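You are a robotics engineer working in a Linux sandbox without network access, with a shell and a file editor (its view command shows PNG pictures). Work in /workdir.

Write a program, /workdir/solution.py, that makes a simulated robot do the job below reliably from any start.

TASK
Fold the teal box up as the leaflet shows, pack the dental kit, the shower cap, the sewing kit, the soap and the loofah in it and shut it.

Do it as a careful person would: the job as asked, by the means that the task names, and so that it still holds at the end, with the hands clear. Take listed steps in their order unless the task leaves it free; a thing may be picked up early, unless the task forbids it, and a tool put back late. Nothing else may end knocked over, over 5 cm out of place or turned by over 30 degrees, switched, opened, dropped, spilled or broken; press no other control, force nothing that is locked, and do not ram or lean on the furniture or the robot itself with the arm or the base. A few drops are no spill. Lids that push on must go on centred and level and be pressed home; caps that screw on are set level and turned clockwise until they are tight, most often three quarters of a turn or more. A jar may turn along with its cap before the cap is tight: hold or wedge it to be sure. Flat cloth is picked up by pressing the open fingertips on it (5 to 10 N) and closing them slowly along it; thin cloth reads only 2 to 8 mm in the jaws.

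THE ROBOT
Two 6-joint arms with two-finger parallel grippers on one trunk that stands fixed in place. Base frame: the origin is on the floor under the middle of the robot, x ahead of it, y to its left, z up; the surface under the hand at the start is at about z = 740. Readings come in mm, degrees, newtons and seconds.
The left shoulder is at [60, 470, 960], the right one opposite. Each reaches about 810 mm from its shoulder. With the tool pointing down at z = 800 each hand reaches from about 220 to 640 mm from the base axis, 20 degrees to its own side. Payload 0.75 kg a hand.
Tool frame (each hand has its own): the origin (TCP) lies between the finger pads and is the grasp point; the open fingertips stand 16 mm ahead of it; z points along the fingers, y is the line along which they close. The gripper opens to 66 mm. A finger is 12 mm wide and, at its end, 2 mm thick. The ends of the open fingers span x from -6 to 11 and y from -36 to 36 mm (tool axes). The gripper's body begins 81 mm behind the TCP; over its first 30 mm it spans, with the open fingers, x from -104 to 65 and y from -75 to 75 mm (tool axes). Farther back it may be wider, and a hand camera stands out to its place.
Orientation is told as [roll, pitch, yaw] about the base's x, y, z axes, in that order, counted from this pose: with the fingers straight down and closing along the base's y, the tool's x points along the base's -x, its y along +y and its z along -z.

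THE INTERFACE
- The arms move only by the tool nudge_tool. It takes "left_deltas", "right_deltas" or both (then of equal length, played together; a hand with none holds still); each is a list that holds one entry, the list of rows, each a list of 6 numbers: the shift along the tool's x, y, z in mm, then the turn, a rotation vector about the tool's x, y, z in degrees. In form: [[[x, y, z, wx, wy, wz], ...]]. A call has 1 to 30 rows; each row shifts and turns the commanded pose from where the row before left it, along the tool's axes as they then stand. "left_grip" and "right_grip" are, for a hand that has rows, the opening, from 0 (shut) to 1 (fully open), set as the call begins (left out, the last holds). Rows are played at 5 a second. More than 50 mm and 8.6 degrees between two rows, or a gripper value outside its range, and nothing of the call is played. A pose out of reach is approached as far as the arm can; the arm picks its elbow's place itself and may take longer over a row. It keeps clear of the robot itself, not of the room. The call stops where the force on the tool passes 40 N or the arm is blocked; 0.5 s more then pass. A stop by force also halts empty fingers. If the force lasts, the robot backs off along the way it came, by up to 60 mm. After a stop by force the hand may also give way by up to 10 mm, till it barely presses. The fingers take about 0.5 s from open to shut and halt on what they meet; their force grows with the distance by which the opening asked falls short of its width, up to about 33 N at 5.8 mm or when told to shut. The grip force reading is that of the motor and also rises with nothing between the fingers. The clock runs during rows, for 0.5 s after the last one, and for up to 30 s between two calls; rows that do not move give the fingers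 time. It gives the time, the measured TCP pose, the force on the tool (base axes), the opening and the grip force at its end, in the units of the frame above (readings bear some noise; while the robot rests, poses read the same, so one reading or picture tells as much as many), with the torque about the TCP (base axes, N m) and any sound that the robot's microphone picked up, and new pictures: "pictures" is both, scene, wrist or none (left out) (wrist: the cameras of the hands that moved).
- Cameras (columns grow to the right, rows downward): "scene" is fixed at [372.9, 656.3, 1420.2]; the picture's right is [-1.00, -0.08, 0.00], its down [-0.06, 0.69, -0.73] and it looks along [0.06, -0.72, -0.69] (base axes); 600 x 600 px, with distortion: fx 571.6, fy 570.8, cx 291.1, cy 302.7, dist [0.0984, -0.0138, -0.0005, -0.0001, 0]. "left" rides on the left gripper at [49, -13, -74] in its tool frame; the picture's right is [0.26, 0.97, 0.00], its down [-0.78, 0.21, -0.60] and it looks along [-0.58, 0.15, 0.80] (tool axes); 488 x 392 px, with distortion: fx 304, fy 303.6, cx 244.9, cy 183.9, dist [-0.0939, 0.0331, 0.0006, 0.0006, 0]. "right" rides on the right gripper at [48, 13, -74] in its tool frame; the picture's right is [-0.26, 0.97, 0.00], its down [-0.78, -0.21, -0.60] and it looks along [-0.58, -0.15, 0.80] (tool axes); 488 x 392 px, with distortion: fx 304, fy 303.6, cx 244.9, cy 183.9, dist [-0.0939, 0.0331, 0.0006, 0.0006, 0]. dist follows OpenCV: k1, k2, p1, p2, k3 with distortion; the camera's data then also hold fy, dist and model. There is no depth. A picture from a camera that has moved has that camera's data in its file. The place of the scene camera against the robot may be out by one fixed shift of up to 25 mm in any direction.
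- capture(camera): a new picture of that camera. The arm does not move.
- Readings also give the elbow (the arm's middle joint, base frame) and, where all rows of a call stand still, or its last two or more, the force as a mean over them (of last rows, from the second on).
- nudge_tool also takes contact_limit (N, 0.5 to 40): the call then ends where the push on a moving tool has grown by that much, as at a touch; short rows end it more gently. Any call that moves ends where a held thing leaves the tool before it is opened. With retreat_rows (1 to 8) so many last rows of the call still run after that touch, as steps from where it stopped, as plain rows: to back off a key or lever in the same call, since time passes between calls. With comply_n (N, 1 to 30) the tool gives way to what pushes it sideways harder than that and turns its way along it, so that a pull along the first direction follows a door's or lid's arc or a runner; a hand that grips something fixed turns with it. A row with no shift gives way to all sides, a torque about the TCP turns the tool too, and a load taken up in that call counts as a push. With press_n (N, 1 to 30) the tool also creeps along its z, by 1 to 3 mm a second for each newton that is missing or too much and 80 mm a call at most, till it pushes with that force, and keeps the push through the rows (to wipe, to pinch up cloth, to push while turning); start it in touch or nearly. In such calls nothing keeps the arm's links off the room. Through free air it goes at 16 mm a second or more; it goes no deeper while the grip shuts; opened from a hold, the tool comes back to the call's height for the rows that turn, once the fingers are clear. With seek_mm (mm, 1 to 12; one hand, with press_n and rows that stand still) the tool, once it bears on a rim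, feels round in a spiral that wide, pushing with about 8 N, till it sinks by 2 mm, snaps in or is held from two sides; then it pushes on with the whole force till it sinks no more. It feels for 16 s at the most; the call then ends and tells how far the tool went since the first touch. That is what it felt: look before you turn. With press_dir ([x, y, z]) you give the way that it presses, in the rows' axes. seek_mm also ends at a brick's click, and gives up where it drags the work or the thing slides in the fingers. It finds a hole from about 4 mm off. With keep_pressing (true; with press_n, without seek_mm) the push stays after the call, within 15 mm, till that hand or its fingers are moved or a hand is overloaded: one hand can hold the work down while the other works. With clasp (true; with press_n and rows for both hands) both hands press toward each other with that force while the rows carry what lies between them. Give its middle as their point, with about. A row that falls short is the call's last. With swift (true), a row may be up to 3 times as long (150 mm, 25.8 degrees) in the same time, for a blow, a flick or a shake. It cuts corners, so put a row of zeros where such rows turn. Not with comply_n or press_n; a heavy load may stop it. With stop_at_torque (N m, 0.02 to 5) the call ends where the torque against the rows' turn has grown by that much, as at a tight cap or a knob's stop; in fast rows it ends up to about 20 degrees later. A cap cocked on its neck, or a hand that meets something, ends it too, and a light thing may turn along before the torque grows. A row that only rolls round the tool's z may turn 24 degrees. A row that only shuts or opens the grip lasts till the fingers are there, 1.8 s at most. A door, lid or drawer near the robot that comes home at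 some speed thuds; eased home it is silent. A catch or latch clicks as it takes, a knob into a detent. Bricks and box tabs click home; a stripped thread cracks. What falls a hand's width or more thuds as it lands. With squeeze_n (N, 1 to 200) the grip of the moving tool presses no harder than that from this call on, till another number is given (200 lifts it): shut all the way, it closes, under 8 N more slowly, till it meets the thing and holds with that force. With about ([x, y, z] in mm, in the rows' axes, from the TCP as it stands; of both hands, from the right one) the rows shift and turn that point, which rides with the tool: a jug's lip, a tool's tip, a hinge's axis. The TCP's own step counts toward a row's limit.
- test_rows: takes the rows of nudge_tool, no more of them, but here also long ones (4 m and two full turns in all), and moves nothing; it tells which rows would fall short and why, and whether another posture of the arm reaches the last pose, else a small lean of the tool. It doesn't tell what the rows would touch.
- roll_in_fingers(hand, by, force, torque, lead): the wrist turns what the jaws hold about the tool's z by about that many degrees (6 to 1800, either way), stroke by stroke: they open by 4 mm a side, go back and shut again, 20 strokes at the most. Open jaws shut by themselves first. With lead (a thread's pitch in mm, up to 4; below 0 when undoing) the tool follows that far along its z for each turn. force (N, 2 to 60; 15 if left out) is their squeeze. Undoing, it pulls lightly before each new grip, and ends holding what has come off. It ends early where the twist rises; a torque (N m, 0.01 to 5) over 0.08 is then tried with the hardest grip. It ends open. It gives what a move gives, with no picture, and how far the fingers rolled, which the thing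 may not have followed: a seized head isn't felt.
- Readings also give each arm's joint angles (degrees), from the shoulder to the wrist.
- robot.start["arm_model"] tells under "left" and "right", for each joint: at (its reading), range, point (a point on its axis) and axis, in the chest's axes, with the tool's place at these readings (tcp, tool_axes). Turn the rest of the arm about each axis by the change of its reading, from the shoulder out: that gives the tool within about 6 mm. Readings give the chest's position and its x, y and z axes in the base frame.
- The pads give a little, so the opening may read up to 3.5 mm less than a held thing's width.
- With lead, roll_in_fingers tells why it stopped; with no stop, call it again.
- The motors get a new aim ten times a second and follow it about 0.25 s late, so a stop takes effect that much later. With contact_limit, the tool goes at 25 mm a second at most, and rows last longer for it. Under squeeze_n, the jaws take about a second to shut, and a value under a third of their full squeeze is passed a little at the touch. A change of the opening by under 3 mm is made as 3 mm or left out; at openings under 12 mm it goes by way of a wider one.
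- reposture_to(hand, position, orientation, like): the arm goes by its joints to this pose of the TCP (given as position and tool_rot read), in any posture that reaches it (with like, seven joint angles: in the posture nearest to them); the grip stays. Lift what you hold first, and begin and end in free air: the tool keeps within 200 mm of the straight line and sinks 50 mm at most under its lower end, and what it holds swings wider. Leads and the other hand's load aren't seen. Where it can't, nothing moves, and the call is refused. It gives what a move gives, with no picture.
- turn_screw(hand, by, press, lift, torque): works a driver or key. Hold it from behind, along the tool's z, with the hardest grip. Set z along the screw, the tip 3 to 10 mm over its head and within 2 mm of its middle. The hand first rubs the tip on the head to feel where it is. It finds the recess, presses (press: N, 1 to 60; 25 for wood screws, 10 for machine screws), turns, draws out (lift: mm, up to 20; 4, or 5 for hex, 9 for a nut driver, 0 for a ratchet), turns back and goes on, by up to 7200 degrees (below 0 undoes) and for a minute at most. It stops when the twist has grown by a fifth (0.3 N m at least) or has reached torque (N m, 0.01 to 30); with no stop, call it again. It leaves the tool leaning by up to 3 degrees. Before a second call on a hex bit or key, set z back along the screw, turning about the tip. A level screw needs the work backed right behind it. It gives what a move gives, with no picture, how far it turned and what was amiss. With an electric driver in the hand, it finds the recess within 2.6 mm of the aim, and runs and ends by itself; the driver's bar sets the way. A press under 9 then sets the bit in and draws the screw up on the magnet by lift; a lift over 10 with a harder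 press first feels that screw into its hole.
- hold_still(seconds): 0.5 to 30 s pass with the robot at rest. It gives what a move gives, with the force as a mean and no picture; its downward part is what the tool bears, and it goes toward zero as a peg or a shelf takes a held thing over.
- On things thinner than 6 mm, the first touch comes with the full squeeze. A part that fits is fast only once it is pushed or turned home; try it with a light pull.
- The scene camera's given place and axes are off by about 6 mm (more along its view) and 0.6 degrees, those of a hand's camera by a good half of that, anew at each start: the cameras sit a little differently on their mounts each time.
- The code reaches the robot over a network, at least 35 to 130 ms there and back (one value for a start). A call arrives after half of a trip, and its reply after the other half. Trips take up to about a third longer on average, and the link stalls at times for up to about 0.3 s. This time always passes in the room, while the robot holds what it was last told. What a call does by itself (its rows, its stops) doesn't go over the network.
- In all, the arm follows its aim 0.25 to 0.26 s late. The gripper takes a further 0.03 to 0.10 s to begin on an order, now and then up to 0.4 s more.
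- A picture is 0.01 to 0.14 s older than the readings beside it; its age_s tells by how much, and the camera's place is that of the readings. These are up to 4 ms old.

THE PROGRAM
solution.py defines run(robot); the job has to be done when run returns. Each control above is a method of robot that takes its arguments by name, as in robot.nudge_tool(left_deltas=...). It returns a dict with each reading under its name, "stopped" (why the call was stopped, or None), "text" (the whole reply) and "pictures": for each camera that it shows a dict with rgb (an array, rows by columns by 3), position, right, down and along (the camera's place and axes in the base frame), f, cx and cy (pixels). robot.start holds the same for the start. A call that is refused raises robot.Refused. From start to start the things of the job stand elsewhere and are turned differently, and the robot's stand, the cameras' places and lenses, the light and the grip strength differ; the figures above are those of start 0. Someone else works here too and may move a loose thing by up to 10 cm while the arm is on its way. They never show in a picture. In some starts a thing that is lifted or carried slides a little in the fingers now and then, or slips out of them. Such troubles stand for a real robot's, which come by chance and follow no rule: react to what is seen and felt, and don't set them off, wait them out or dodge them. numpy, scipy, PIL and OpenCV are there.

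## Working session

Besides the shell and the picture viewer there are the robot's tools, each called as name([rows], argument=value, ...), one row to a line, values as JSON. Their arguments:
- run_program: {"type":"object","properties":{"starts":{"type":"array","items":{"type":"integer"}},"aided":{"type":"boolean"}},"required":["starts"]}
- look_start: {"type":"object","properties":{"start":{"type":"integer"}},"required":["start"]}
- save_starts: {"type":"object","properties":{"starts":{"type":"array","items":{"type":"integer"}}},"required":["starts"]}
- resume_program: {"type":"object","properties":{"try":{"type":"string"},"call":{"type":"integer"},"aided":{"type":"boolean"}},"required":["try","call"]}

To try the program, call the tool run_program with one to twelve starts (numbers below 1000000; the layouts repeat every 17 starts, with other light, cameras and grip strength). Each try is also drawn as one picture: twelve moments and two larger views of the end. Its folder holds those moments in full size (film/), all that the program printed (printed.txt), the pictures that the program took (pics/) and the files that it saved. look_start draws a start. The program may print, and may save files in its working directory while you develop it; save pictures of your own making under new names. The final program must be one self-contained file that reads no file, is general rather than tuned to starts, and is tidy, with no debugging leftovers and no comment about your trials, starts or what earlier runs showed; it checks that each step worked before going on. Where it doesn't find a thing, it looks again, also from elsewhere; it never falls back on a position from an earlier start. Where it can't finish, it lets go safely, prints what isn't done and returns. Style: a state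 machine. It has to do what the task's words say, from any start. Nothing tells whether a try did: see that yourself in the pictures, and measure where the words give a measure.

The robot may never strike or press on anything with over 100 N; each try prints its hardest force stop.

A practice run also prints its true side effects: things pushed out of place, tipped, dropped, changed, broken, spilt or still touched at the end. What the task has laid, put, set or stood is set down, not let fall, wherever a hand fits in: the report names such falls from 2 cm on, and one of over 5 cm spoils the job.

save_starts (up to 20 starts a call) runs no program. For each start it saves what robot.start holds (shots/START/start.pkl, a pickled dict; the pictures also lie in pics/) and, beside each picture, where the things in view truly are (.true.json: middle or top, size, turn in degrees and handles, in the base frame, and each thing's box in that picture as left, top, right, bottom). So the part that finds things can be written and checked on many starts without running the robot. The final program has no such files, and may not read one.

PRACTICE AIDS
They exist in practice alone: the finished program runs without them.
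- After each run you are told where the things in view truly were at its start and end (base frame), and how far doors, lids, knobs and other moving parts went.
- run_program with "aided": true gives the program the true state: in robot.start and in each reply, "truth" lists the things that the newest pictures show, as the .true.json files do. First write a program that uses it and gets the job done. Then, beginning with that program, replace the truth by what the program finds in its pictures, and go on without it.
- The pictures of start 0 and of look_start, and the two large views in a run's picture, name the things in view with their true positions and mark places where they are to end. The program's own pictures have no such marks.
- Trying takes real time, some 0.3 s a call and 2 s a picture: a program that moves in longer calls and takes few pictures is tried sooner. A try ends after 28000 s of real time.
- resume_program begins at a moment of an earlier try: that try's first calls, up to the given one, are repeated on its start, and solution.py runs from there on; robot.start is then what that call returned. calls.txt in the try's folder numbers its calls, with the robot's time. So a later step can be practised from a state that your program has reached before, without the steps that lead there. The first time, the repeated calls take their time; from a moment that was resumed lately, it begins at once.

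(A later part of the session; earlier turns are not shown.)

View /workdir/v/a.png

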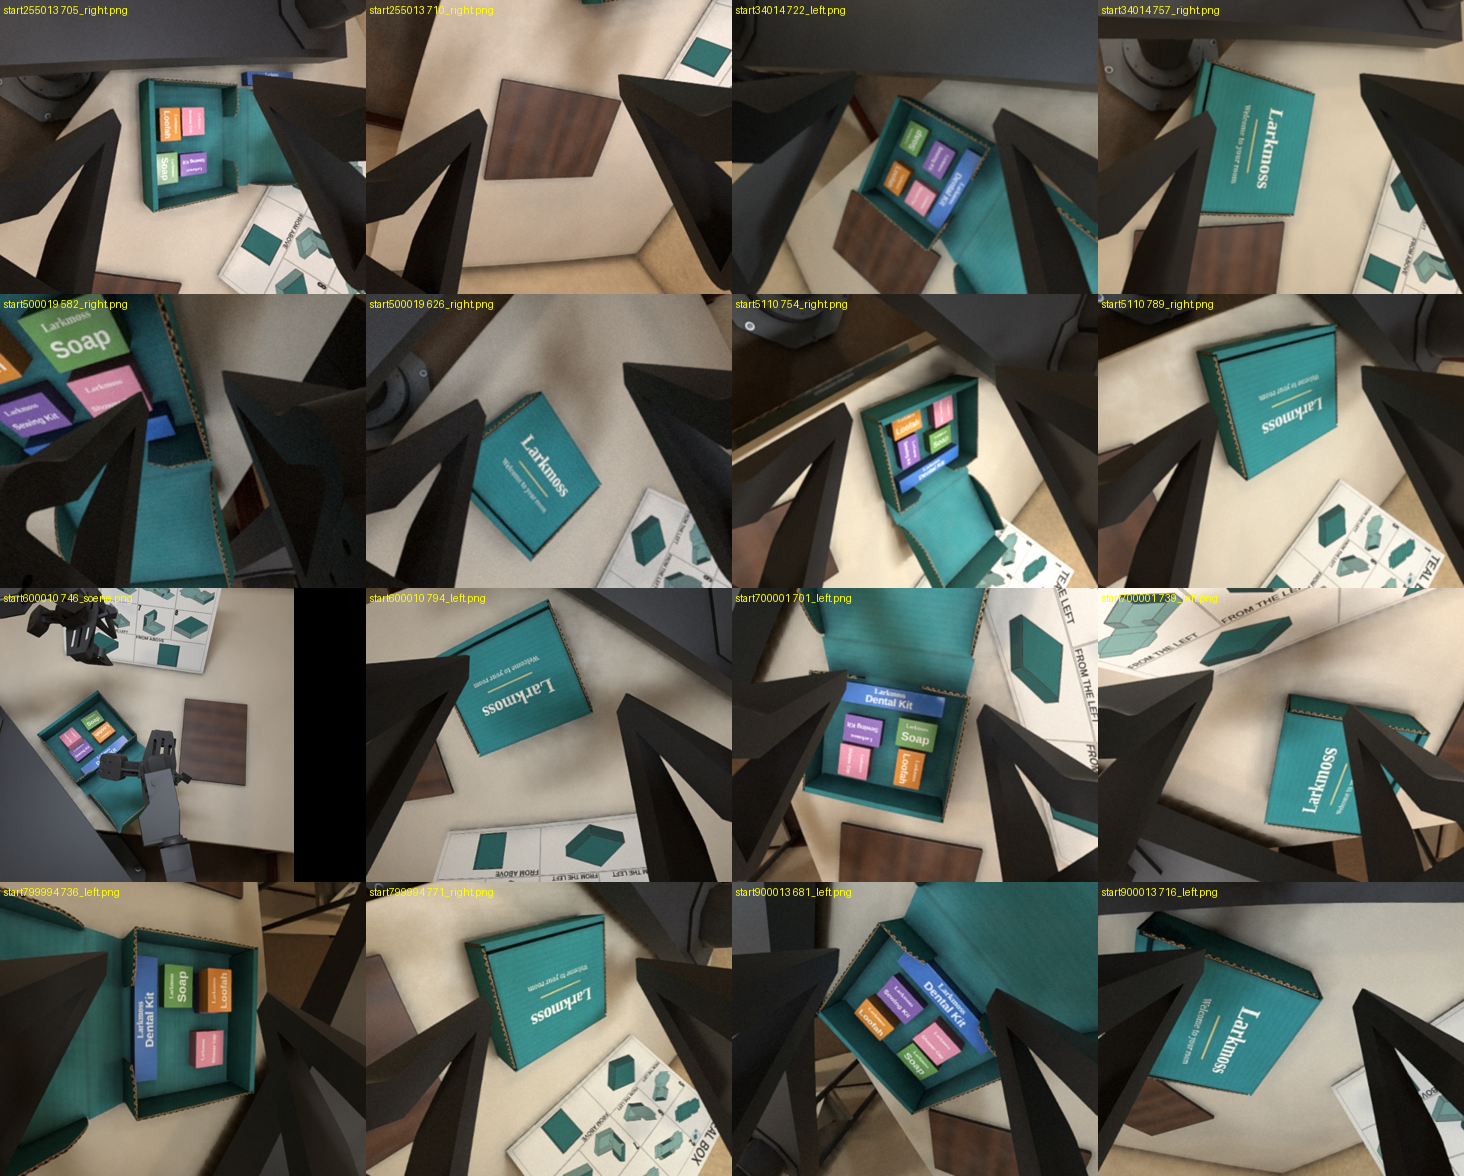

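```bash
cd /workdir && cmp solution.py good103.py && echo same; ls runs/105_start255013 runs/105_start255013/film runs/105_start255013/pics | head -150; cat runs/105_start255013/printed.txt; wc -l runs/105_start255013/calls.txt
```

```text
same
runs/105_start255013:
calls.txt
film
film.png
pics
printed.txt
solution.py

runs/105_start255013/film:
00_0s.png
01_143s.png
02_308s.png
03_525s.png
04_648s.png
05_829s.png
06_960s.png
07_1003s.png
08_1059s.png
09_1099s.png
10_1138s.png
11_1224s.png

runs/105_start255013/pics:
000_left.json
000_left.png
000_right.json
000_right.png
000_scene.json
000_scene.png
005_right.json
005_right.png
006_left.json
006_left.png
010_right.json
010_right.png
011_left.json
011_left.png
015_right.json
015_right.png
016_left.json
016_left.png
022_right.json
022_right.png
023_left.json
023_left.png
025_right.json
025_right.png
027_left.json
027_left.png
028_scene.json
028_scene.png
030_right.json
030_right.png
031_left.json
031_left.png
035_left.json
035_left.png
036_right.json
036_right.png
037_scene.json
037_scene.png
041_left.json
041_left.png
067_right.json
067_right.png
068_left.json
068_left.png
069_scene.json
069_scene.png
073_right.json
073_right.png
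074_left.json
074_left.png
075_scene.json
075_scene.png
097_right.json
097_right.png
098_left.json
098_left.png
099_scene.json
099_scene.png
102_left.json
102_left.png
103_scene.json
103_scene.png
110_right.json
110_right.png
111_left.json
111_left.png
112_scene.json
112_scene.png
115_right.json
115_right.png
116_left.json
116_left.png
117_scene.json
117_scene.png
121_right.json
121_right.png
145_right.json
145_right.png
146_left.json
146_left.png
147_scene.json
147_scene.png
149_left.json
149_left.png
150_right.json
150_right.png
151_scene.json
151_scene.png
155_left.json
155_left.png
171_right.json
171_right.png
172_left.json
172_left.png
173_scene.json
173_scene.png
176_right.json
176_right.png
177_left.json
177_left.png
178_scene.json
178_scene.png
182_right.json
182_right.png
198_right.json
198_right.png
199_left.json
199_left.png
200_scene.json
200_scene.png
203_right.json
203_right.png
204_left.json
204_left.png
205_scene.json
205_scene.png
209_right.json
209_right.png
224_right.json
224_right.png
225_left.json
225_left.png
226_scene.json
226_scene.png
229_left.json
229_left.png
230_scene.json
front: the finger has missed the edge
Trouble: the dental kit is out of reach
Not done: dental kit, shut, putting the board back
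690 runs/105_start255013/calls.txt
```

```bash
cd /workdir && cat src/p8_job.py
```

```text
# ------------------------------------------------------------------ the job

CARD_SQUEEZE, ITEM_SQUEEZE = 200, 10
GRIPPED = {'pinched': 8, 'gripped': 14}
SWERVES = np.array(sorted(range(-80, 81, 5), key=abs))
CLASP = 8
TRIES = 8
SLIPPED = 'the box has slipped from under the fingers'
OWN_SPACE = 620
MIDDLE = (380, 50)


class Job:
    """A state machine: each state does one thing, checks it and returns the next state."""

    def __init__(self, robot):
        self.hands, self.sight = Hands(robot), Sight()
        self.room = self.box = self.board = self.board_home = self.board_waits = None
        self.items, self.done, self.excused, self.tries = {}, set(), set(), Counter()
        self.step = self.plan = None
        self.doubted, self.piling = BOX.state(), False
        self.state = self.survey

    def run(self):
        while self.state:
            try:
                self.state = self.state()
            except Exception as trouble:
                self.state = self.recover(trouble)

    def attempt(self, what, most=TRIES):
        self.tries[what] += 1
        if self.tries[what] > most:
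            raise Hopeless(what + ' keeps failing')

    # -------------------------------------------------------------- knowing what is where

    def item_blocks(self, but=None):
        return [block for name, item in self.items.items() if name != but for block in item.shape.blocks(item.state)]

    def blocks(self, but=None):
        """All that a travelling hand has to keep clear of."""
        return self.room.fixtures + BOARD.blocks(self.board) + BOX.blocks(self.box) + self.item_blocks(but)

    def refresh_room(self):
        loose = [block for item in self.items.values() if item.state[2] < TABLE + 1 for block in item.shape.blocks(item.state)]
        self.room.board = [(stand(self.board) @ shift(z=15), np.array([90., 120, 15]))] + loose

    def floor_at(self, point, name):
        """The height of what an item at this point lies on."""
        packed = [item for other, item in self.items.items() if other != name and other in self.done and item.state[2] < TABLE + 4]
        under = [state[2] + shape.thick for shape, state in [(BOARD, self.board), (BOX, self.box)] + packed if shape.bears(state, point)]
        return max(under, default=TABLE)

    def tour(self, target, blocks, been, distances=(330, 420), peering=False):
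        """Pictures of a point from hand poses unlike those in been; peering ones look past the box, or steeply into it."""
        goals = {}
        for h in HANDS[::-1]:
            poses = self.hands.outlooks(h, target, distances)
            poses = poses[self.hands.room(h, poses, blocks, goals.get(OTHER[h])) > 35]
            if len(poses):
                q = ik(h, poses) * [1, 1, 1, 1, 1, .5]
                novelty = np.min([norm(q - p) for p in been[h]], 0) if been.setdefault(h, []) else 0
                score, cameras = novelty - 2 * self.hands.effort(h, poses), poses @ self.hands.mount[h]
                if peering:
                    score -= 150 * BOX.covers(BOX.frames(self.box), target + [0, 0, 15], cameras[:, :3, 3] - target)
                    score -= BOX.bears(self.box, target) * np.degrees(np.arccos(-cameras[:, 2, 2]))
                k = np.argmax(score)
                goals[h] = poses[k]
                been[h].append(q[k])
            else:
                goals[h] = self.hands.rest(h, blocks)
        self.hands.travel(goals, blocks, dict.fromkeys(goals, OPEN))
        return self.hands.capture(*goals)

    def bends(self, state):
        latched = state[BOX.index('front')] == 90 and (self.hands.clicks or 'tabs' in self.done)
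        return bends(state, TRAY * bool(latched) + ['back'] * bool('back' in self.done and state[4]))

    def check_box(self, views):
        """Whether these views agree that the box lies where it was seen last; one place is doubted only once."""
        state = self.sight.follow(BOX, views, self.box, 130, 30)[0]
        here, there = self.sight.agreement(BOX, views, [self.box, state])
        if offset(state, self.box) < 20 or there < here + max(.15 * abs(here), 15) or offset(self.doubted, self.box) < 10:
            return True
        self.doubted = self.box
        return False

    def watch_box(self, views, rivals=()):
        """Follows the box into these views, and tells whether it was seen; rivals are other shapes that it may have taken."""
        def likeliest(*places):
            states = [np.r_[place[:4], form[4:]] for form in (self.box, *rivals) for place in places]
            return states[np.argmax(self.sight.agreement(BOX, views, states) + 15 * (np.arange(len(states)) < len(places)))]

        state = likeliest(self.box)
        for _ in range(1 + bool(rivals)):
            state = likeliest(self.sight.follow(BOX, views, state, 130, 30, self.bends(state))[0], state)
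        state, _, points = self.sight.fit(BOX, views, state, BOX.modes(x=3, y=3, yaw=1) + self.bends(state), (12, 8, 5, 3, 3))
        if points > 65:
            self.place_box(state)
        return points > 65

    def place_box(self, state):
        """Notes a new state of the box; what is packed goes along."""
        for name, (shape, place) in self.items.items():
            if BOX.bears(self.box, place[:3]) and not BOARD.bears(self.board, place[:3]):
                self.items[name] = Item(shape, carried(place, self.box, state))
        self.box = state

    def imagine(self, box, board):
        """The job as it would be with the box and the board in these states."""
        then = copy.copy(self)
        then.board = board
        then.items = {name: Item(shape, carried(state, self.board, board) if BOARD.bears(self.board, state[:3]) else state)
                      for name, (shape, state) in self.items.items()}
        then.place_box(box)
        return then

    def look_at_box(self, point=(0, 0, 0), rivals=()):
        """Looks at a point in the frame of the box with all cameras and, if the box is not there, over the whole table."""
        lids = [BOX.blocks(np.r_[self.box[:4], form[4:]], set(BOX.names) - {'lid', 'flap'}) for form in rivals if form[BOX.index('lid')] > 5]
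        blocks, been = sum(lids, self.blocks()), {}
        views = self.tour(apply(stand(self.box), point), blocks, been) + self.hands.capture('scene')
        while not self.watch_box(views, rivals):
            self.attempt('finding the box')
            views = views[-3:] + self.tour(np.r_[MIDDLE, TABLE], blocks, been) + self.hands.capture('scene')
            found = [self.sight.find(BOX, views, np.r_[MIDDLE, TABLE, yaw, form[4:]], 350, 30, 18)[0]
                     for form in rockings(self.box) for yaw in range(0, 360, 60)]
            self.place_box(found[np.argmax(self.sight.agreement(BOX, views, found))])

    def watch_item(self, name, views, radius):
        """Follows an item into these views; tells whether it was seen."""
        shape, state = self.items[name]
        yaw, period = state[3], 90 if np.ptp(shape.size[:2]) < 5 else 180
        self.sight.screen = BOX.frames(self.box)
        for radius in (radius, 10):
            state, _, points = self.sight.follow(shape, views, state, radius, 90)
            state[2:4] = self.floor_at(state[:3], name), yaw + (state[3] - yaw + period / 2) % period - period / 2
        if points >= 14:
            self.items[name] = Item(shape, state)
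        return points >= 14

    def look_at_board(self, expected):
        """Follows the board, which has gone where most of the items on it have gone."""
        views = self.tour(np.r_[expected, TABLE], self.blocks(), {}, peering=True) + self.hands.capture('scene')
        before, borne = self.board, {name: item for name, item in self.items.items() if BOARD.bears(self.board, item.state[:3])}
        seen = [name for name in borne if self.watch_item(name, views, 160)]
        guesses = [carried(before, borne[name].state, self.items[name].state) for name in seen]
        if len(guesses) < 3:
            guesses.append(self.sight.follow(BOARD, views, np.r_[expected, self.board[2:]], 80, 20)[0])
        guess = np.median(guesses, 0) if len(guesses) > 2 else guesses[np.argmax(self.sight.agreement(BOARD, views, guesses))]
        self.board = self.sight.fit(BOARD, views, guess, BOARD.modes(x=5, y=5, yaw=3), (12, 8, 5, 3))[0]
        self.items.update({name: Item(shape, carried(state, before, self.board)) for name, (shape, state) in borne.items() if name not in seen})
        for name in self.unpacked():
            self.watch_item(name, views, 10)
        self.refresh_room()

    # -------------------------------------------------------------- states

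    def survey(self):
        """Finds leaflet, blank, board and items, and calibrates arms and cameras on the blank's outline."""
        self.attempt('the survey', 3)
        hands, sight = self.hands, self.sight
        views = hands.capture(*HANDS, 'scene') if self.tries['the survey'] > 1 else hands.views
        leaflet = sight.find_leaflet(views, np.array([650, 50, TABLE, -90]), 560, 90)[0]
        box = sight.find(BOX, views, BOX.state(x=MIDDLE[0], y=MIDDLE[1]), 330, 180, 22)[0]
        unknown = walls(np.eye(4), dict.fromkeys(range(-90, 91, 30), OWN_SPACE))
        blocks = leaflet_blocks(stand(leaflet), 40) + [(shift(z=TABLE), np.array([2000, 2000, 50]))] + unknown
        been = {}
        for y in (0, -200, 50, -330, -100):
            views = views + self.tour(apply(stand(box), (0, y, 0)), blocks, been, (260, 340, 420))
        views = [v for v in views if v.camera != 'scene'] + hands.capture('scene')
        box = sight.find(BOX, views, box, 130, 30, 14)[0]
        box, _, points = sight.fit(BOX, views, box, BOX.modes(x=30, y=30, yaw=5), (40, 30, 20, 14, 10, 7, 5, 3, 3), True)
        if points < 300:
            raise Failed('the blank is not clearly seen')
        for h, arm in hands.arm.items():
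            arm.offsets = sight.errors[h][6:]
            arm.aim, arm.last = arm.pose(), arm.q
        leaflet = sight.find_leaflet(views, leaflet, 45, 10)[0]
        kit = sight.find(ITEMS['dental kit'], views, BOARD.state(x=450, y=-50, z=TABLE + BOARD.thick), 500, 90, 14)[0]
        views += self.tour(kit[:3], blocks, been)
        self.box, self.board, self.items = box, BOARD.state(kit, z=TABLE), {name: Item(shape, kit) for name, shape in ITEMS.items()}
        for radius in (260, 10):
            unseen = [name for name in ITEMS if not self.watch_item(name, views, radius)]
            if unseen:
                raise Failed('not found: ' + ', '.join(unseen))
            x, y = np.mean([item.state[:2] for item in self.items.values()], 0)
            self.board = sight.follow(BOARD, views, BOARD.state(self.board, x=x, y=y), 60, 90)[0]
        self.board_home = self.board.copy()
        things = [shape.rim_points(shape.frames(state)) for shape, state in ((BOX, self.box), (BOARD, self.board))]
        desk = sight.find_desk(views, np.r_[(leaflet + box[:4])[:3] / 2, leaflet[3] + 90], things)
        self.room = Room(desk, leaflet, {h: arm.offsets for h, arm in hands.arm.items()})
        self.refresh_room()
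        return self.choose

    def choose(self):
        """Decides what comes next."""
        stages = [[name for name in stage if name not in self.done] for stage in STAGES]
        self.queue = [stage for stage in stages if stage] + [['shut']]
        if len(self.queue) > 1:
            return self.prepare
        if self.box[4]:
            return self.set_out
        if self.board_due():
            return self.put_board_back
        if self.unpacked():
            return self.pack
        return self.finish if 'shut' in self.done else self.prepare

    def unpacked(self):
        return [name for name in ITEMS if name not in self.done]

    def stowed(self, name):
        """Whether an item lies well in the box; after some tries, less will do."""
        return in_box(self.items[name], self.box, 12 if name in self.excused or self.tries['packing the ' + name] > 4 else 1)

    def board_due(self):
        """Whether the board has been moved for something that is done now."""
        return self.board_waits is not None and self.board_waits <= self.done

    def prepare(self):
        """Looks for a fold of the present stage that can be made where the box lies."""
        for name in self.queue[0]:
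            self.step = Step(name, self.box)
            self.step.vary(self.tries['getting to ' + name] // 2, self.tries[SLIPPED])
            self.plan = abs(self.step.before[4] - self.box[4]) < 15 and self.room.suits(self.step, stand(self.box))
            if self.plan:
                return self.inspect if name == 'shut' and 'inspection' not in self.done else self.fold
        return self.move_box

    def move_box(self):
        """Takes the box to a place where the next folds can be made."""
        self.attempt('moving the box for ' + self.queue[0][0], 7)
        steps, state = [], self.box
        for name in sum(self.queue, [])[:4]:
            steps.append(Step(name, state))
            state = steps[-1].after
        tilt = steps[0].before[4]
        later = list(itertools.takewhile(lambda step: bool(step.before[4]) == bool(tilt), steps[1:]))
        chart = Chart(self.room, BOX.state(self.box, tilt=max(tilt, self.box[4])))
        if self.bring_box(chart, self.room.ranked(self.room.workplaces(steps[0], chart), later, chart), tilt):
            return self.choose
        return self.make_room

    def set_out(self):
        """Lays the box down where items can be brought to it and, if it may be, where it can be shut."""
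        def serving(goals):
            useless = []
            for k in goals:
                x, y, yaw = row = chart.rows[k]
                if len(useless) < 25 and not any(norm((row - other) * [1, 1, 2]) < 50 for other in useless):
                    if self.imagine(BOX.state(self.box, x=x, y=y, yaw=yaw, tilt=0), board).next_item():
                        yield k
                    else:
                        useless.append(row)

        self.attempt('moving the box for packing', 9)
        chart, shut = Chart(self.room, self.box), Step('shut', self.box)
        board = self.board_home if self.board_due() else self.board
        level = self.room.roomy(tipping(self.box, 0)[:0:-3], chart)[0]
        if self.board_waits is not None:
            self.room.board += BOARD.blocks(self.board_home)
        fitting, values = self.room.roomy([shut.before], chart)
        fitting, values = (a[np.isin(fitting, level)][:4000] for a in (fitting, values))
        for name, weight in zip(self.unpacked(), (120, 40, 40, 40, 40)):
            values = values + weight * self.imagine(self.box, board).ease(name, places_of(chart.rows[fitting]))
        rated = sorted(zip(values, fitting), reverse=True)
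        goals = self.room.ranked(rated[:250], [shut], chart) + [k for _, k in rated[250:]]
        self.refresh_room()
        if self.bring_box(chart, serving(goals), 0) or self.box[4] and self.bring_box(chart, goals[:15] + list(level), 0):
< truncated lines 272-512 >
...20) or norm((self.items[name].state - state)[[0, 1, 3]]) > 10:
            self.tries['doubting the ' + name] += 1
            if self.tries['doubting the ' + name] % 2:
                return False
            self.items[name] = Item(shape, state)
        pose = stand(self.items[name].state) @ way.grip
        hands.go(hand, shift(z=28) @ pose, mm=9)
        arm.trim()
        hands.go(hand, pose, mm=8)
        if arm.error()[2] > 6:
            raise Failed('a finger stands on the ' + name)
        hands.stay(hand, 6, grip=0, squeeze_n=ITEM_SQUEEZE)
        if not -13 < arm.width - way.width < 5:
            raise Failed('the ' + name + ' is not between the jaws')
        arm.opening = way.width
        points = apply(inv(way.grip), outline_points(shape)[::2])
        hands.cargo[hand] = np.c_[points, np.full(len(points), 10)]
        hands.go(hand, shift(z=45) @ pose, mm=12)
        return True

    def put(self, name, way):
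        """Carries the held item to its goal or, failing that, back to where it was, and sets it down."""
        hands, hand = self.hands, way.hand
        shape, state = self.items[name]
        for goal in (way.goal, way.goal, stand(state)):
            pose = goal @ way.grip
            with contextlib.suppress(Blocked):
                if any(hands.cross({hand: shift(z=70) @ pose}, self.blocks(name), {}, wanted) for wanted in LEEWAYS):
                    if goal is not way.goal or not way.direct or self.check_box(hands.capture(hand, 'scene')):
                        break
            if not hands.laden(hand):
                break
        else:
            raise Failed('no free way for the ' + name)
        if not hands.laden(hand):
            self.items[name] = Item(shape, np.r_[hands.arm[hand].pose()[:2, 3], TABLE, state[3:]])
            raise Failed('the ' + name + ' has slipped out')
        self.items[name] = Item(shape, np.r_[goal[:3, 3], atand(goal[1, 0], goal[0, 0]), 0])
        hands.go(hand, shift(z=28) @ pose, mm=9)
        hands.arm[hand].trim()
        hands.go(hand, shift(z=-1) @ pose, mm=6)
        hands.stay(hand, 3, grip=way.width + PUT_PLAY)
        hands.cargo[hand] = np.zeros((0, 4))
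        hands.go(hand, shift(z=20) @ pose, shift(z=75) @ pose, mm=15)

    def seek(self, name):
        """Looks for an item where it was last, then from other places and ever farther round."""
        been, views = {}, []
        for radius in (120, 200, 400, 600):
            last = self.items[name].state[:3]
            target = last if radius < 300 else (last + self.box[:3]) / 2
            views = views[-3:-1] + self.tour(target, self.blocks(), been, peering=True) + self.hands.capture('scene')
            if BOX.bears(self.box, last):
                self.watch_box(views)
            elif not self.check_box(views):
                self.look_at_box()
            if self.watch_item(name, views, radius):
                return self.refresh_room()
        raise Hidden('the ' + name + ' is not to be seen')

    def stopovers(self, name):
        """Free places for an item on the table and on the board."""
        outline = outline_points(self.items[name].shape)
        table = places_of(grid(range(240, 600, 35), range(-400, 500, 35), range(0, 180, 30)))
        table = table[(gap((apply(table, outline), 0), self.blocks(name) + [DECK]) > 25) & (self.room.inside(apply(table, outline)).min(1) > 5)]
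        board = places_of(grid(range(-60, 61, 20), range(-90, 91, 30), range(0, 180, 30)))
        board = stand(self.board) @ shift(z=BOARD.thick - TABLE) @ board[(abs(apply(board, outline)[..., :2]) < BOARD.size[:2] / 2 + 8).all((1, 2))]
        return np.r_[table, board[gap((apply(board, outline), 0), self.item_blocks(name) + BOX.blocks(self.box)) > 12]]

    def finish(self):
        self.hands.travel({h: self.hands.rest(h, self.blocks()) for h in HANDS}, self.blocks())
        print('The box is folded, packed and shut.')

    def recover(self, trouble):
        """Gets the hands clear after a failure, and looks again."""
        print('Trouble:', trouble)
        self.tries['recovering'] += 1
        for hand in sorted(HANDS, key=lambda h: -self.hands.arm[h].pose()[2, 3]):
            self.withdraw(hand)
        if isinstance(trouble, Hopeless) or self.tries['recovering'] > 30:
            left = [name for name in sum(STAGES, []) + list(ITEMS) + ['shut'] if name not in self.done]
            print('Not done:', ', '.join(left + ['putting the board back'] * (self.board_waits is not None)))
            return None
        return self.uncover if isinstance(trouble, Hidden) else self.review if self.room else self.survey

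    def uncover(self):
        """Takes the box well away from its place, since it may hide an item."""
        self.attempt('finding an item', 3)
        chart = Chart(self.room, self.box)
        self.bring_box(chart, sorted(self.room.roomy([self.box], chart)[0], key=lambda k: abs(chart.far[k] - 200)), 0)
        for name in self.unpacked():
            self.seek(name)
        return self.choose

    def review(self):
        self.look_at_box(rivals=rockings(self.box))
        if self.board_waits is not None or self.unpacked():
            self.look_at_board(self.board[:2])
        return self.choose

    # -------------------------------------------------------------- handiwork

    def approach(self, goals, grips, work):
        """Takes hands to their goals; a hand without one gets out of the way of the other's work."""
        for hand, other in OTHER.items():
            if other not in goals:
                poses = np.r_[work, [goals[hand]]]
                if apart(arm_balls(hand, poses), arm_balls(other, self.hands.arm[other].aim)).min() < 90:
                    goals = {**goals, other: self.hands.rest(other, self.blocks())}
        self.hands.travel(goals, self.blocks(), {h: grips[h] for h in grips if h in goals})

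    def hold_down(self, hand, pose, press, tolerance):
        """Sets the shut fingers down, anew if they land too far to the box's front or back, and presses."""
        hands, arm = self.hands, self.hands.arm[hand]
        hands.go(hand, shift(z=9) @ pose, mm=8)
        arm.trim()
        hands.go(hand, pose, mm=8)
        for _ in range(4):
            if abs(arm.error() @ stand(self.box)[:3, 1]) > tolerance:
                arm.bias[:2] -= .7 * arm.error()[:2]
                hands.go(hand, shift(z=24) @ pose, pose, mm=8)
        hands.stay(hand, 3, load=(0, 0, -press, *MID))

    def perform(self, hand, stroke, place, press):
        """Plays a stroke while the other hand presses and pushes back; gives the angle that it gauged."""
        hands, other = self.hands, OTHER[hand]
        arm, frame, flip = hands.arm[hand], place @ stroke.frame, rot('z', stroke.flip)
        hold, goal, bias, reached = hands.arm[other].aim, arm.aim, arm.bias.copy(), None
        share, clicks = .45 if slippery(hold) else self.step.share, hands.clicks
        for m in stroke.moves:
            force, point = frame[:3, :3] @ m.force, apply(flip, m.point)
            goals = [frame @ M @ flip for M in m.poses] or [goal]
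            goal = goals[-1]
            for _ in range(4):
                if press:
                    press = max(press - max(hands.arm[other].force - 29, 0), 4)
                try:
                    if press and not hands.arm[other].load[2]:
                        hands.go(other, hold, least=2, load=(0, 0, -press, *MID))
                    path = [arm.aim]
                    for M in goals:
                        path += line(path[-1], M, m.mm, 8 if m.mm > 20 else 4, m.rows)
                    paths, loads = {hand: path[1:]}, {hand: (*force, *point)}
                    if press:
                        paths[other], loads[other] = [hold] * len(paths[hand]), (*-share * force[:2], -press, *MID)
                    if goals:
                        hands.move(paths, loads, {hand: m.grip}, squeeze_n=CARD_SQUEEZE if m.grip == 0 else None)
                    if m.duty != 'click' or hands.clicks > clicks:
                        break
                except Blocked as stop:
                    if 'left the tool' in str(stop) or other + ' hand' in str(stop):
                        goals, press = [goal], press and press - 4 * ('force' in str(stop))
                    elif m.force[2] < -8 or 'reach' in str(stop) and norm((arm.pose() - goal)[:3, 3]) < 12:
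                        goals = []
                    else:
                        raise
            u, _, w = apply(inv(frame) @ arm.pose(), point)
            off = (apply(arm.pose(), point) - apply(goal, point)) @ frame[:3, :3]
            if m.duty == 'feel':
                if abs(off[2]) > 6:
                    raise Failed('the table is not where it should be')
                frame = frame @ shift(z=off[2])
            elif m.duty == 'aim':
                arm.trim()
                bias = arm.bias.copy()
            elif m.duty == 'edge' and off[0] < -4:
                raise Failed('the finger has missed the edge')
            elif m.duty in ('squeeze', 'sunk') and (off[0] > 12 or hands.arm[other].error()[2] < -8):
                self.tries[SLIPPED] += 1
                raise Failed(SLIPPED)
            elif m.duty == 'squeeze':
                arm.trim()
            elif m.duty == 'sunk' and off[2] > 8:
                raise Failed('the flap stands on the wall')
            elif m.duty == 'stay low':
                arm.bias[2] -= np.clip(off[2] - .5, 0, 5)
            elif m.duty == 'rise':
                arm.bias = bias
            elif m.duty in GRIPPED and not .8 < arm.width < GRIPPED[m.duty]:
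                raise Failed('the card is not between the jaws')
            elif m.duty == 'gauge':
                reached = atand(w - 1.5, u) % 360 + 2
            elif m.duty == 'release':
                self.let_go(other)
                press = 0
        return reached

    def let_go(self, hand):
        """Lifts a hand that presses on something."""
        arm = self.hands.arm[hand]
        if apply(arm.aim, MID)[2] < TABLE + WALL_TOP + 15:
            self.hands.stay(hand, 2, load=NO_LOAD)
            backs = shift(z=np.array([-45, -32, -20, -8]) * (apply(arm.aim, MID)[2] > TABLE + WALL_TOP - 15))
            paths = shift(z=np.array([8, 65])) @ arm.aim @ backs[:, None]
            path = paths[np.argmax(np.minimum(reach(hand, paths, arm.offsets).min(1), ENOUGH))]
            self.hands.go(hand, shift(z=8) @ arm.aim, *path, mm=20, least=0)

    def withdraw(self, hand, top=0):
        """Sets down what a hand holds, opens it a little and lifts it clear, also of work that reaches up to this top."""
        arm = self.hands.arm[hand]
        if self.hands.laden(hand):
            height = apply(arm.pose(), self.hands.cargo[hand][:, :3])[:, 2].min() - TABLE - 12
            with contextlib.suppress(Blocked):
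                self.hands.go(hand, shift(z=-height) @ arm.pose(), mm=6, contact_limit=20)
        with contextlib.suppress(Blocked):
            self.hands.go(hand, arm.pose(), least=3, load=NO_LOAD, grip=min(OPEN, arm.width + 14))
        self.hands.cargo[hand] = np.zeros((0, 4))
        try:
            rise = max(TABLE + max(top, 95) + 35 - arm.aim[2, 3], 20)
            ways = grid((0, -.4, .4), (0, -.4, .4), (1, .6))[:, None] * np.linspace(0, rise, 6)[1:, None]
            paths = shift(*np.moveaxis(ways, -1, 0)) @ arm.aim
            room = self.hands.room(hand, paths, [], self.hands.arm[OTHER[hand]].pose(), 0).min(1)
            self.hands.go(hand, paths[np.argmax(np.minimum(room, 4)), -1], mm=15)
            self.hands.settle(hand)
        except Blocked as stop:
            print('The', hand, 'hand is held up:', stop)

    def pinch_along(self, hand, path, states):
        """Pinches a wall of the box at the first pose, takes it along the others through these states and lets go."""
        hands = self.hands
        self.approach({hand: path[0] @ shift(z=-55)}, {hand: 36}, path)
        if not self.check_box(hands.capture(hand, 'scene')):
            raise Failed('the box has moved')
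        hands.go(hand, path[0], mm=12)
        hands.stay(hand, 3, grip=0, squeeze_n=CARD_SQUEEZE)
        if not .8 < hands.arm[hand].width < 12:
            raise Failed('the wall is not between the jaws')
        try:
            hands.go(hand, *shift(z=2) @ path[1:], path[-1], mm=20, deg=5)
        finally:
            state = states[np.argmin([norm(untwist(inv(M) @ hands.arm[hand].pose())) for M in path])]
            self.place_box(min(rockings(state), key=lambda form: abs(form[4] - state[4])))
        hands.stay(hand, 2, grip=30)
        hands.go(hand, path[-1] @ shift(z=-60))

    def set_down(self, hand, pose, press):
        hands, arm = self.hands, self.hands.arm[hand]
        hands.go(hand, shift(z=30) @ pose, mm=9)
        arm.trim()
        hands.go(hand, pose, mm=7)
        hands.stay(hand, 3, load=(0, 0, -press, *MID))
        if arm.error()[2] > 5 + 4 * slippery(pose):
            self.room.missteps += 1
            raise Failed('the fingers stand on something')

    def slide_along(self, paths, press, push, most=15):
        """Sets shut fingers down, takes them along their paths with these forces and makes up for so much lag at the most.

        Two hands clasp what lies between them.
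        """
        def play(rows, push, **pace):
            hands.lead({h: shift(*11 * inward[h][rows].T) @ paths[h][rows] for h in paths},
                       {h: (*(push * way + CLASP * inward[h][rows[-1]])[:2], -press, *MID) for h in paths}, **pace)

        hands, arms = self.hands, [self.hands.arm[h] for h in paths]
        tips = {h: apply(path, [MID])[:, 0] * [1, 1, 0] for h, path in paths.items()}
        middle = np.mean([*tips.values()], 0)
        way, inward = unit(middle[-1] - middle[0]), {h: unit(middle - tips[h]) for h in paths}
        self.approach({h: shift(z=55) @ path[0] for h, path in paths.items()}, dict.fromkeys(paths, 0), np.concatenate([*paths.values()]))
        for h, path in paths.items():
            self.set_down(h, path[0], press)
        for _ in range(3):
            k = np.argmin(norm(middle[:-1] - np.mean([apply(arm.aim, MID) for arm in arms], 0)))
            with contextlib.suppress(Blocked):
                if len(arms) == 2:
                    play([k], 0, least=10)
                play([k + 1], push, mm=6)
                play(range(k + 1, len(middle)), push)
                lag = np.mean([arm.error() for arm in arms], 0)
                for arm in arms:
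                    arm.bias[:2] -= np.clip(lag if len(arms) == 2 else min(lag @ way, 0) * way, -most, most)[:2]
                play([-1], push, least=3)
                break
        for arm in arms:
            arm.bias = np.zeros(3)
        hands.lead({h: [shift(*-9 * inward[h][-1]) @ hands.arm[h].pose()] for h in paths}, dict.fromkeys(paths, (0, 0, -press, *MID)), least=4)
        for h in paths:
            self.let_go(h)


def run(robot):
    Job(robot).run()
```

```bash
cd /workdir && sed -n 268,515p src/p8_job.py
```

```text
        rated = sorted(zip(values, fitting), reverse=True)
        goals = self.room.ranked(rated[:250], [shut], chart) + [k for _, k in rated[250:]]
        self.refresh_room()
        if self.bring_box(chart, serving(goals), 0) or self.box[4] and self.bring_box(chart, goals[:15] + list(level), 0):
            return self.choose
        if self.box[4]:
            raise Hopeless('no place for packing')
        self.piling = True
        return self.choose if self.next_item() else self.dislodge

    def bring_box(self, chart, goals, tilt):
        """Takes the box to the first of the goals that it can be brought to; tells whether there was one."""
        for way in map(chart.way, itertools.islice(goals, 40)):
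            if chart.walled:
                legs = self.room.legs(tipping(self.box, way[0][4])[:-1] + way + tipping(way[-1], tilt)[1:])
            else:
                spots = apply(stand(self.box), grid(range(-60, 61, 30), range(-60, 61, 30), [3]))
                drag = self.room.slide(spots, shift(*(np.array(way) - way[0]).T[:3]), self.room.board, lambda P: 99 * (slippery(P) | snagging(P)))
                legs = drag and len(way) > 1 and [(*leg, way) for leg in drag.items()]
            for hand, path, states in legs or []:
                self.pinch_along(hand, path, states) if chart.walled else self.slide_along({hand: path}, 14, 5)
                self.place_box(states[-1])
                self.look_at_box((0, 130 * bool(self.box[4]), 0), rockings(self.box))
            if legs:
                return True
        return False

    def make_room(self):
        """Pushes the board away from the box till the folds are made."""
        x, y = self.board[:2] - self.box[:2]
        self.board_waits = set(sum(self.queue[:-1] or self.queue, [])) | (self.board_waits or set())
        if not self.shift_board(np.arange(max(120 - norm((self.board - self.board_home)[:2]), 40), 30, -20), atand(y, x) + SWERVES):
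            raise Hopeless('no place for the fold ' + self.queue[0][0])
        return self.choose

    def fetch_board(self):
        """Pushes the board so that an item on it comes within reach."""
        name = self.unpacked()[0]
        self.board_waits = {name}
        if self.shift_board((70, 95, 120, 45), range(0, 360, 15), (0, -25, 25), lambda then: then.within_reach(name) > AMPLE - 4):
            return self.review
        if not self.stand_off():
            raise Hopeless('the ' + name + ' is out of reach')
        return self.fetch_board

    def put_board_back(self):
        """Pushes the board home: straight, with the box out of the way, by way of another place, or once the box is shut."""
        self.attempt('putting the board back')
        self.look_at_board(self.board[:2])
        if self.push_board(self.board_home, 15) < 35:
            self.board_waits = None
        elif not self.stand_off() and not self.shift_board((40, 70, 100), range(0, 360, 15), (self.board_home[3] - self.board[3], 0)):
            self.board_waits = {'shut'}
        return self.review

    def stand_off(self):
        """Takes the box farther from the board's home; tells whether that could be done."""
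        chart, rim = Chart(self.room, self.box), BOX.rim_points(BOX.frames(unplaced(self.box)))[::13]
        far = np.minimum(norm((apply(places_of(chart.rows), rim) - self.board_home[:3])[..., :2]).min(1), 260)
        goals = [k for k in self.room.roomy([self.box], chart)[0] if far[k] > far[0] + 30][:400]
        return self.bring_box(chart, sorted(goals, key=lambda k: chart.far[k] / 30 - far[k]), 0)

    def shift_board(self, distances, headings, turns=(0,), helps=bool):
        """Pushes the board to the first place that helps and from which it can be pushed home; tells whether there was one."""
        def moved(turn, distance, heading):
            return self.imagine(self.box, self.board + [distance * cosd(heading), distance * sind(heading), 0, turn, 0])

        @functools.cache
        def useful(way):
            then = moved(*way)
            return self.room.inside(then.board[:3]) > 70 and self.push_toward(then.board, BOX.blocks(self.box), 20, 0) and helps(then)

        self.attempt('moving the board', 12)
        self.look_at_board(self.board[:2])
        for doubt, way in itertools.product((1, .6, .3), itertools.product(turns, distances, headings)):
            if (useful(way) and all(moved(*way + doubt * off).push_toward(self.board_home, [], 0, 15) for off in grid((-10, 10), [15], [0]))
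                    and all(moved(*way + doubt * off).push_toward(self.board_home, [], 0, 30, True) for off in grid([0], [0], (-15, 15)))):
                goal, awkward = moved(*way).board, [name for name in self.unpacked() if self.within_reach(name) < ENOUGH]
                self.push_board(goal, 35)
                if not (helps(self) and self.push_toward(self.board_home, [], 0, 15)):
                    self.push_board(goal, 12)
                self.board_waits |= {name for name in awkward if self.within_reach(name) > ENOUGH + 3}
                return True
        return False

    def push_toward(self, goal, blocks, clearance, widest, rough=False):
        """The push that takes the board nearest to a state and keeps it clear of the blocks; a rough one may turn it or end early."""
        x, y = goal[:2] - self.board[:2]
        ways, obstacles = grid(SWERVES[abs(SWERVES) <= widest], (1, .75, .5) if rough else [1]), self.item_blocks() + blocks
        for swerve, share in sorted(ways, key=lambda way: np.hypot(sind(way[0]), (1 - way[1]) * cosd(way[0]))):
            heading, distance = atand(y, x) + swerve, np.hypot(x, y) * cosd(swerve) * share
            end = np.r_[self.board[:2] + distance * cosd(heading - np.array([0, 90])), goal[2:]]
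            if gap((BOARD.rim_points(BOARD.frames(end)), 0), self.room.fixtures + blocks) > clearance:
                push = (not swerve and self.room.clasp(BOARD, self.board, end, obstacles)
                        or distance > 12 and self.room.shove(BOARD, self.board, heading, distance, obstacles, goal[3] - self.board[3], 16 * rough))
                if push:
                    return push

    def push_board(self, goal, tolerance):
        """Pushes the board as near to a state as it can be brought, with one hand only half a long way at a time; tells how far off it still is."""
        def amiss():
            return max(norm(goal[:2] - self.board[:2]), 1.5 * abs(goal[3] - self.board[3]))

        for _ in range(5):
            box = BOX.blocks(self.box)
            push = amiss() > tolerance and (self.push_toward(goal, box, -1, 25) or self.push_toward(goal, box, -1, 45, True))
            if not push:
                break
            loose = norm(goal[:2] - self.board[:2]) * (len(push) == 1)
            self.slide_along({hand: path[:5] if loose > 85 else path for hand, path in push.items()}, 3, 3, 6 if loose > 45 else 15)
            self.look_at_board(goal[:2])
        return amiss()

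    def fold(self):
        """Makes the planned fold, with the other hand holding the box down."""
        step, plan, hands = self.step, self.plan, self.hands
        self.attempt('getting to ' + step.name, 3 * TRIES)
        worker, holder = plan.hand, OTHER[plan.hand]
        goals = {worker: stand(self.box) @ poses_of(plan.stroke)[0]}
        if step.press:
            goals[holder] = stand(self.box) @ shift(z=30) @ plan.hold
        self.approach(goals, {worker: plan.stroke.moves[0].grip, holder: 0}, stand(self.box) @ poses_of(plan.stroke))
        if not self.check_box(hands.capture(*goals, 'scene')):
            return self.review
        self.attempt('the fold ' + step.name)
        self.done.discard('inspection')
        if step.press:
            self.hold_down(holder, stand(self.box) @ plan.hold, step.press, step.tolerance)
        close = self.sight.fit(BOX, hands.capture(worker), self.box, BOX.modes(x=2, y=2, yaw=.6) + self.bends(self.box), (10, 6, 4, 3))[0]
        place, after = stand(close if offset(close, self.box) < 5 else self.box), step.after
        try:
            reached = self.perform(worker, plan.stroke, place, step.press)
            if reached:
                after = BOX.state(after, **{step.name: at_rest(reached)})
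        except Failed as trouble:
            print(step.name + ':', trouble)
            self.withdraw(worker, max(BOX.corners(BOX.frames(s))[:, 2].max() for s in step.states))
            after = step.before
        if step.press:
            self.let_go(holder)
        self.box = np.r_[self.box[:4], after[4:]]
        self.look_at_box(plan.stroke.frame[:3, 3], [step.after, step.before] + step.failures)
        if step.achieved(self.box, self.tries['the fold ' + step.name] > 2) and (step.name != 'tabs' or hands.clicks or self.tries['the fold tabs'] > 2):
            self.done.add(step.name)
            if step.name == 'tabs':
                self.box = BOX.state(self.box, **dict.fromkeys(TRAY, 90))
        elif step.name == 'tabs':
            self.done.discard('inner')
        elif self.tries['the fold ' + step.name] % 3 == 0:
            return self.try_elsewhere
        return self.choose

    def try_elsewhere(self):
        """Takes the box to another place for a fold that keeps failing here."""
        chart = Chart(self.room, self.box)
        places = self.room.workplaces(Step(self.step.name, self.box), chart)
        self.bring_box(chart, [k for _, k in places if chart.far[k] > 40], self.box[4])
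        return self.choose

    def pack(self):
        """Takes an item to the box, or to a place from which that can be done."""
        name = self.next_item()
        if not name:
            hopeful = any(self.within_reach(name) > -np.inf or in_box(self.items[name], self.box, 12) for name in self.unpacked())
            return self.set_out if hopeful and self.tries['moving the box for packing'] < 8 else self.dislodge
        self.attempt('packing the ' + name, 10)
        self.seek(name)
        way = self.find_transfer(name)
        if way and self.pick(name, way):
            self.put(name, way)
            self.seek(name)
            if self.stowed(name):
                self.done.add(name)
        return self.choose

    def dislodge(self):
        """Pushes an item so that it, or one beside it, can be taken more easily; one that is in the box may stay as it is."""
        self.attempt('pushing an item')
        rating = max(map(self.within_reach, self.unpacked()))
        for distance, name, swerve, side in itertools.product((35, 60, 85), self.unpacked(), (0, -20, 20), range(0, 360, 90)):
            shape, state = self.items[name]
            heading, blocks = state[3] + side + swerve, self.blocks(name)
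            way = state + np.linspace(5, distance, 6)[:, None] * [cosd(heading), sind(heading), 0, 0, 0]
            swept = np.concatenate([apply(stand(s), outline_points(shape)) for s in way])
            then = copy.copy(self)
            then.items = {**self.items, name: Item(shape, way[-1])}
            push = (self.floor_at(way[-1, :3], name) == state[2] and self.room.inside(swept).min() > 10 and gap((swept, 0), blocks) > 0
                    and self.room.shove(shape, state, heading, distance, blocks, height=8))
            if push and max(map(then.within_reach, self.unpacked())) > rating + 3:
                self.slide_along(push, 0, 0)
                self.items = then.items
                self.seek(name)
                return self.choose
        inside = {name for name in self.unpacked() if in_box(self.items[name], self.box, 12)}
        if inside:
            self.done, self.excused = self.done | inside, self.excused | inside
            return self.choose
        return self.fetch_board if self.board_waits in (None, {'shut'}) else self.put_board_back

    def inspect(self):
        """Looks whether all items are still in the box before it is shut."""
        views = self.tour(self.box[:3], self.blocks(), {}, peering=True) + self.hands.capture('scene')
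        self.watch_box(views)
        astray = {name for name in ITEMS if self.watch_item(name, views, 120) and not self.stowed(name)}
        self.done = self.done - astray if astray else self.done | {'inspection'}
        return self.choose

    def next_item(self):
        """The long item if it can be packed; else, of those that need no new grip, the one with the fewest slots to choose from."""
        ways = {}
        for name in self.unpacked():
            way = self.find_transfer(name)
            if way and is_long(ITEMS[name]):
                return name
            if way:
                ways[name] = (not way.direct, self.ease(name, stand(self.box)[None])[0])
        return min(ways, key=ways.get, default=None)

    def within_reach(self, name):
        """The rating of the best grip on an item."""
        shape, state = self.items[name]
        return picks(self.room, shape, self.item_blocks(name), stand(state)).max()

    def ease(self, name, places):
        spots = self.stopovers(name)
        return slot_share(self.room, self.items[name], self.item_blocks(name), spots[spots[:, 2, 3] > TABLE + 7][::3],
                          BOX.state(unplaced(self.box), tilt=0), places)

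    def find_transfer(self, name):
        item, others = self.items[name], self.item_blocks(name)
        reserved = [(stand(self.box) @ shift(*LONG_SLOTS[0]), np.array([75., 24, 60]))
                    for other in self.unpacked() if other != name and is_long(ITEMS[other])]
        goals, costs = berths(item, self.box, others + reserved, bool(reserved))
        if self.piling or not len(goals):
            goals, costs = map(np.concatenate, zip((goals, costs), piles(item, self.box, others, reserved)))
        return transfer(self.room, item, BOX.blocks(self.box, ['base']) + others, goals,
                        varied(costs, self.tries['packing the ' + name] // 3), self.stopovers(name))

    def pick(self, name, way):
        """Lifts an item; tells whether it was still where it had been seen."""
        hands, hand, arm = self.hands, way.hand, self.hands.arm[way.hand]
        shape, state = self.items[name]
        wide = min(OPEN, way.width + PICK_PLAY)
        self.approach({hand: shift(z=60) @ stand(state) @ way.grip}, {hand: wide}, (way.goal @ way.grip)[None])
        if not self.watch_item(name, hands.capture(hand), 120) or norm((self.items[name].state - state)[[0, 1, 3]]) > 10:
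            self.tries['doubting the ' + name] += 1
            if self.tries['doubting the ' + name] % 2:
                return False
```

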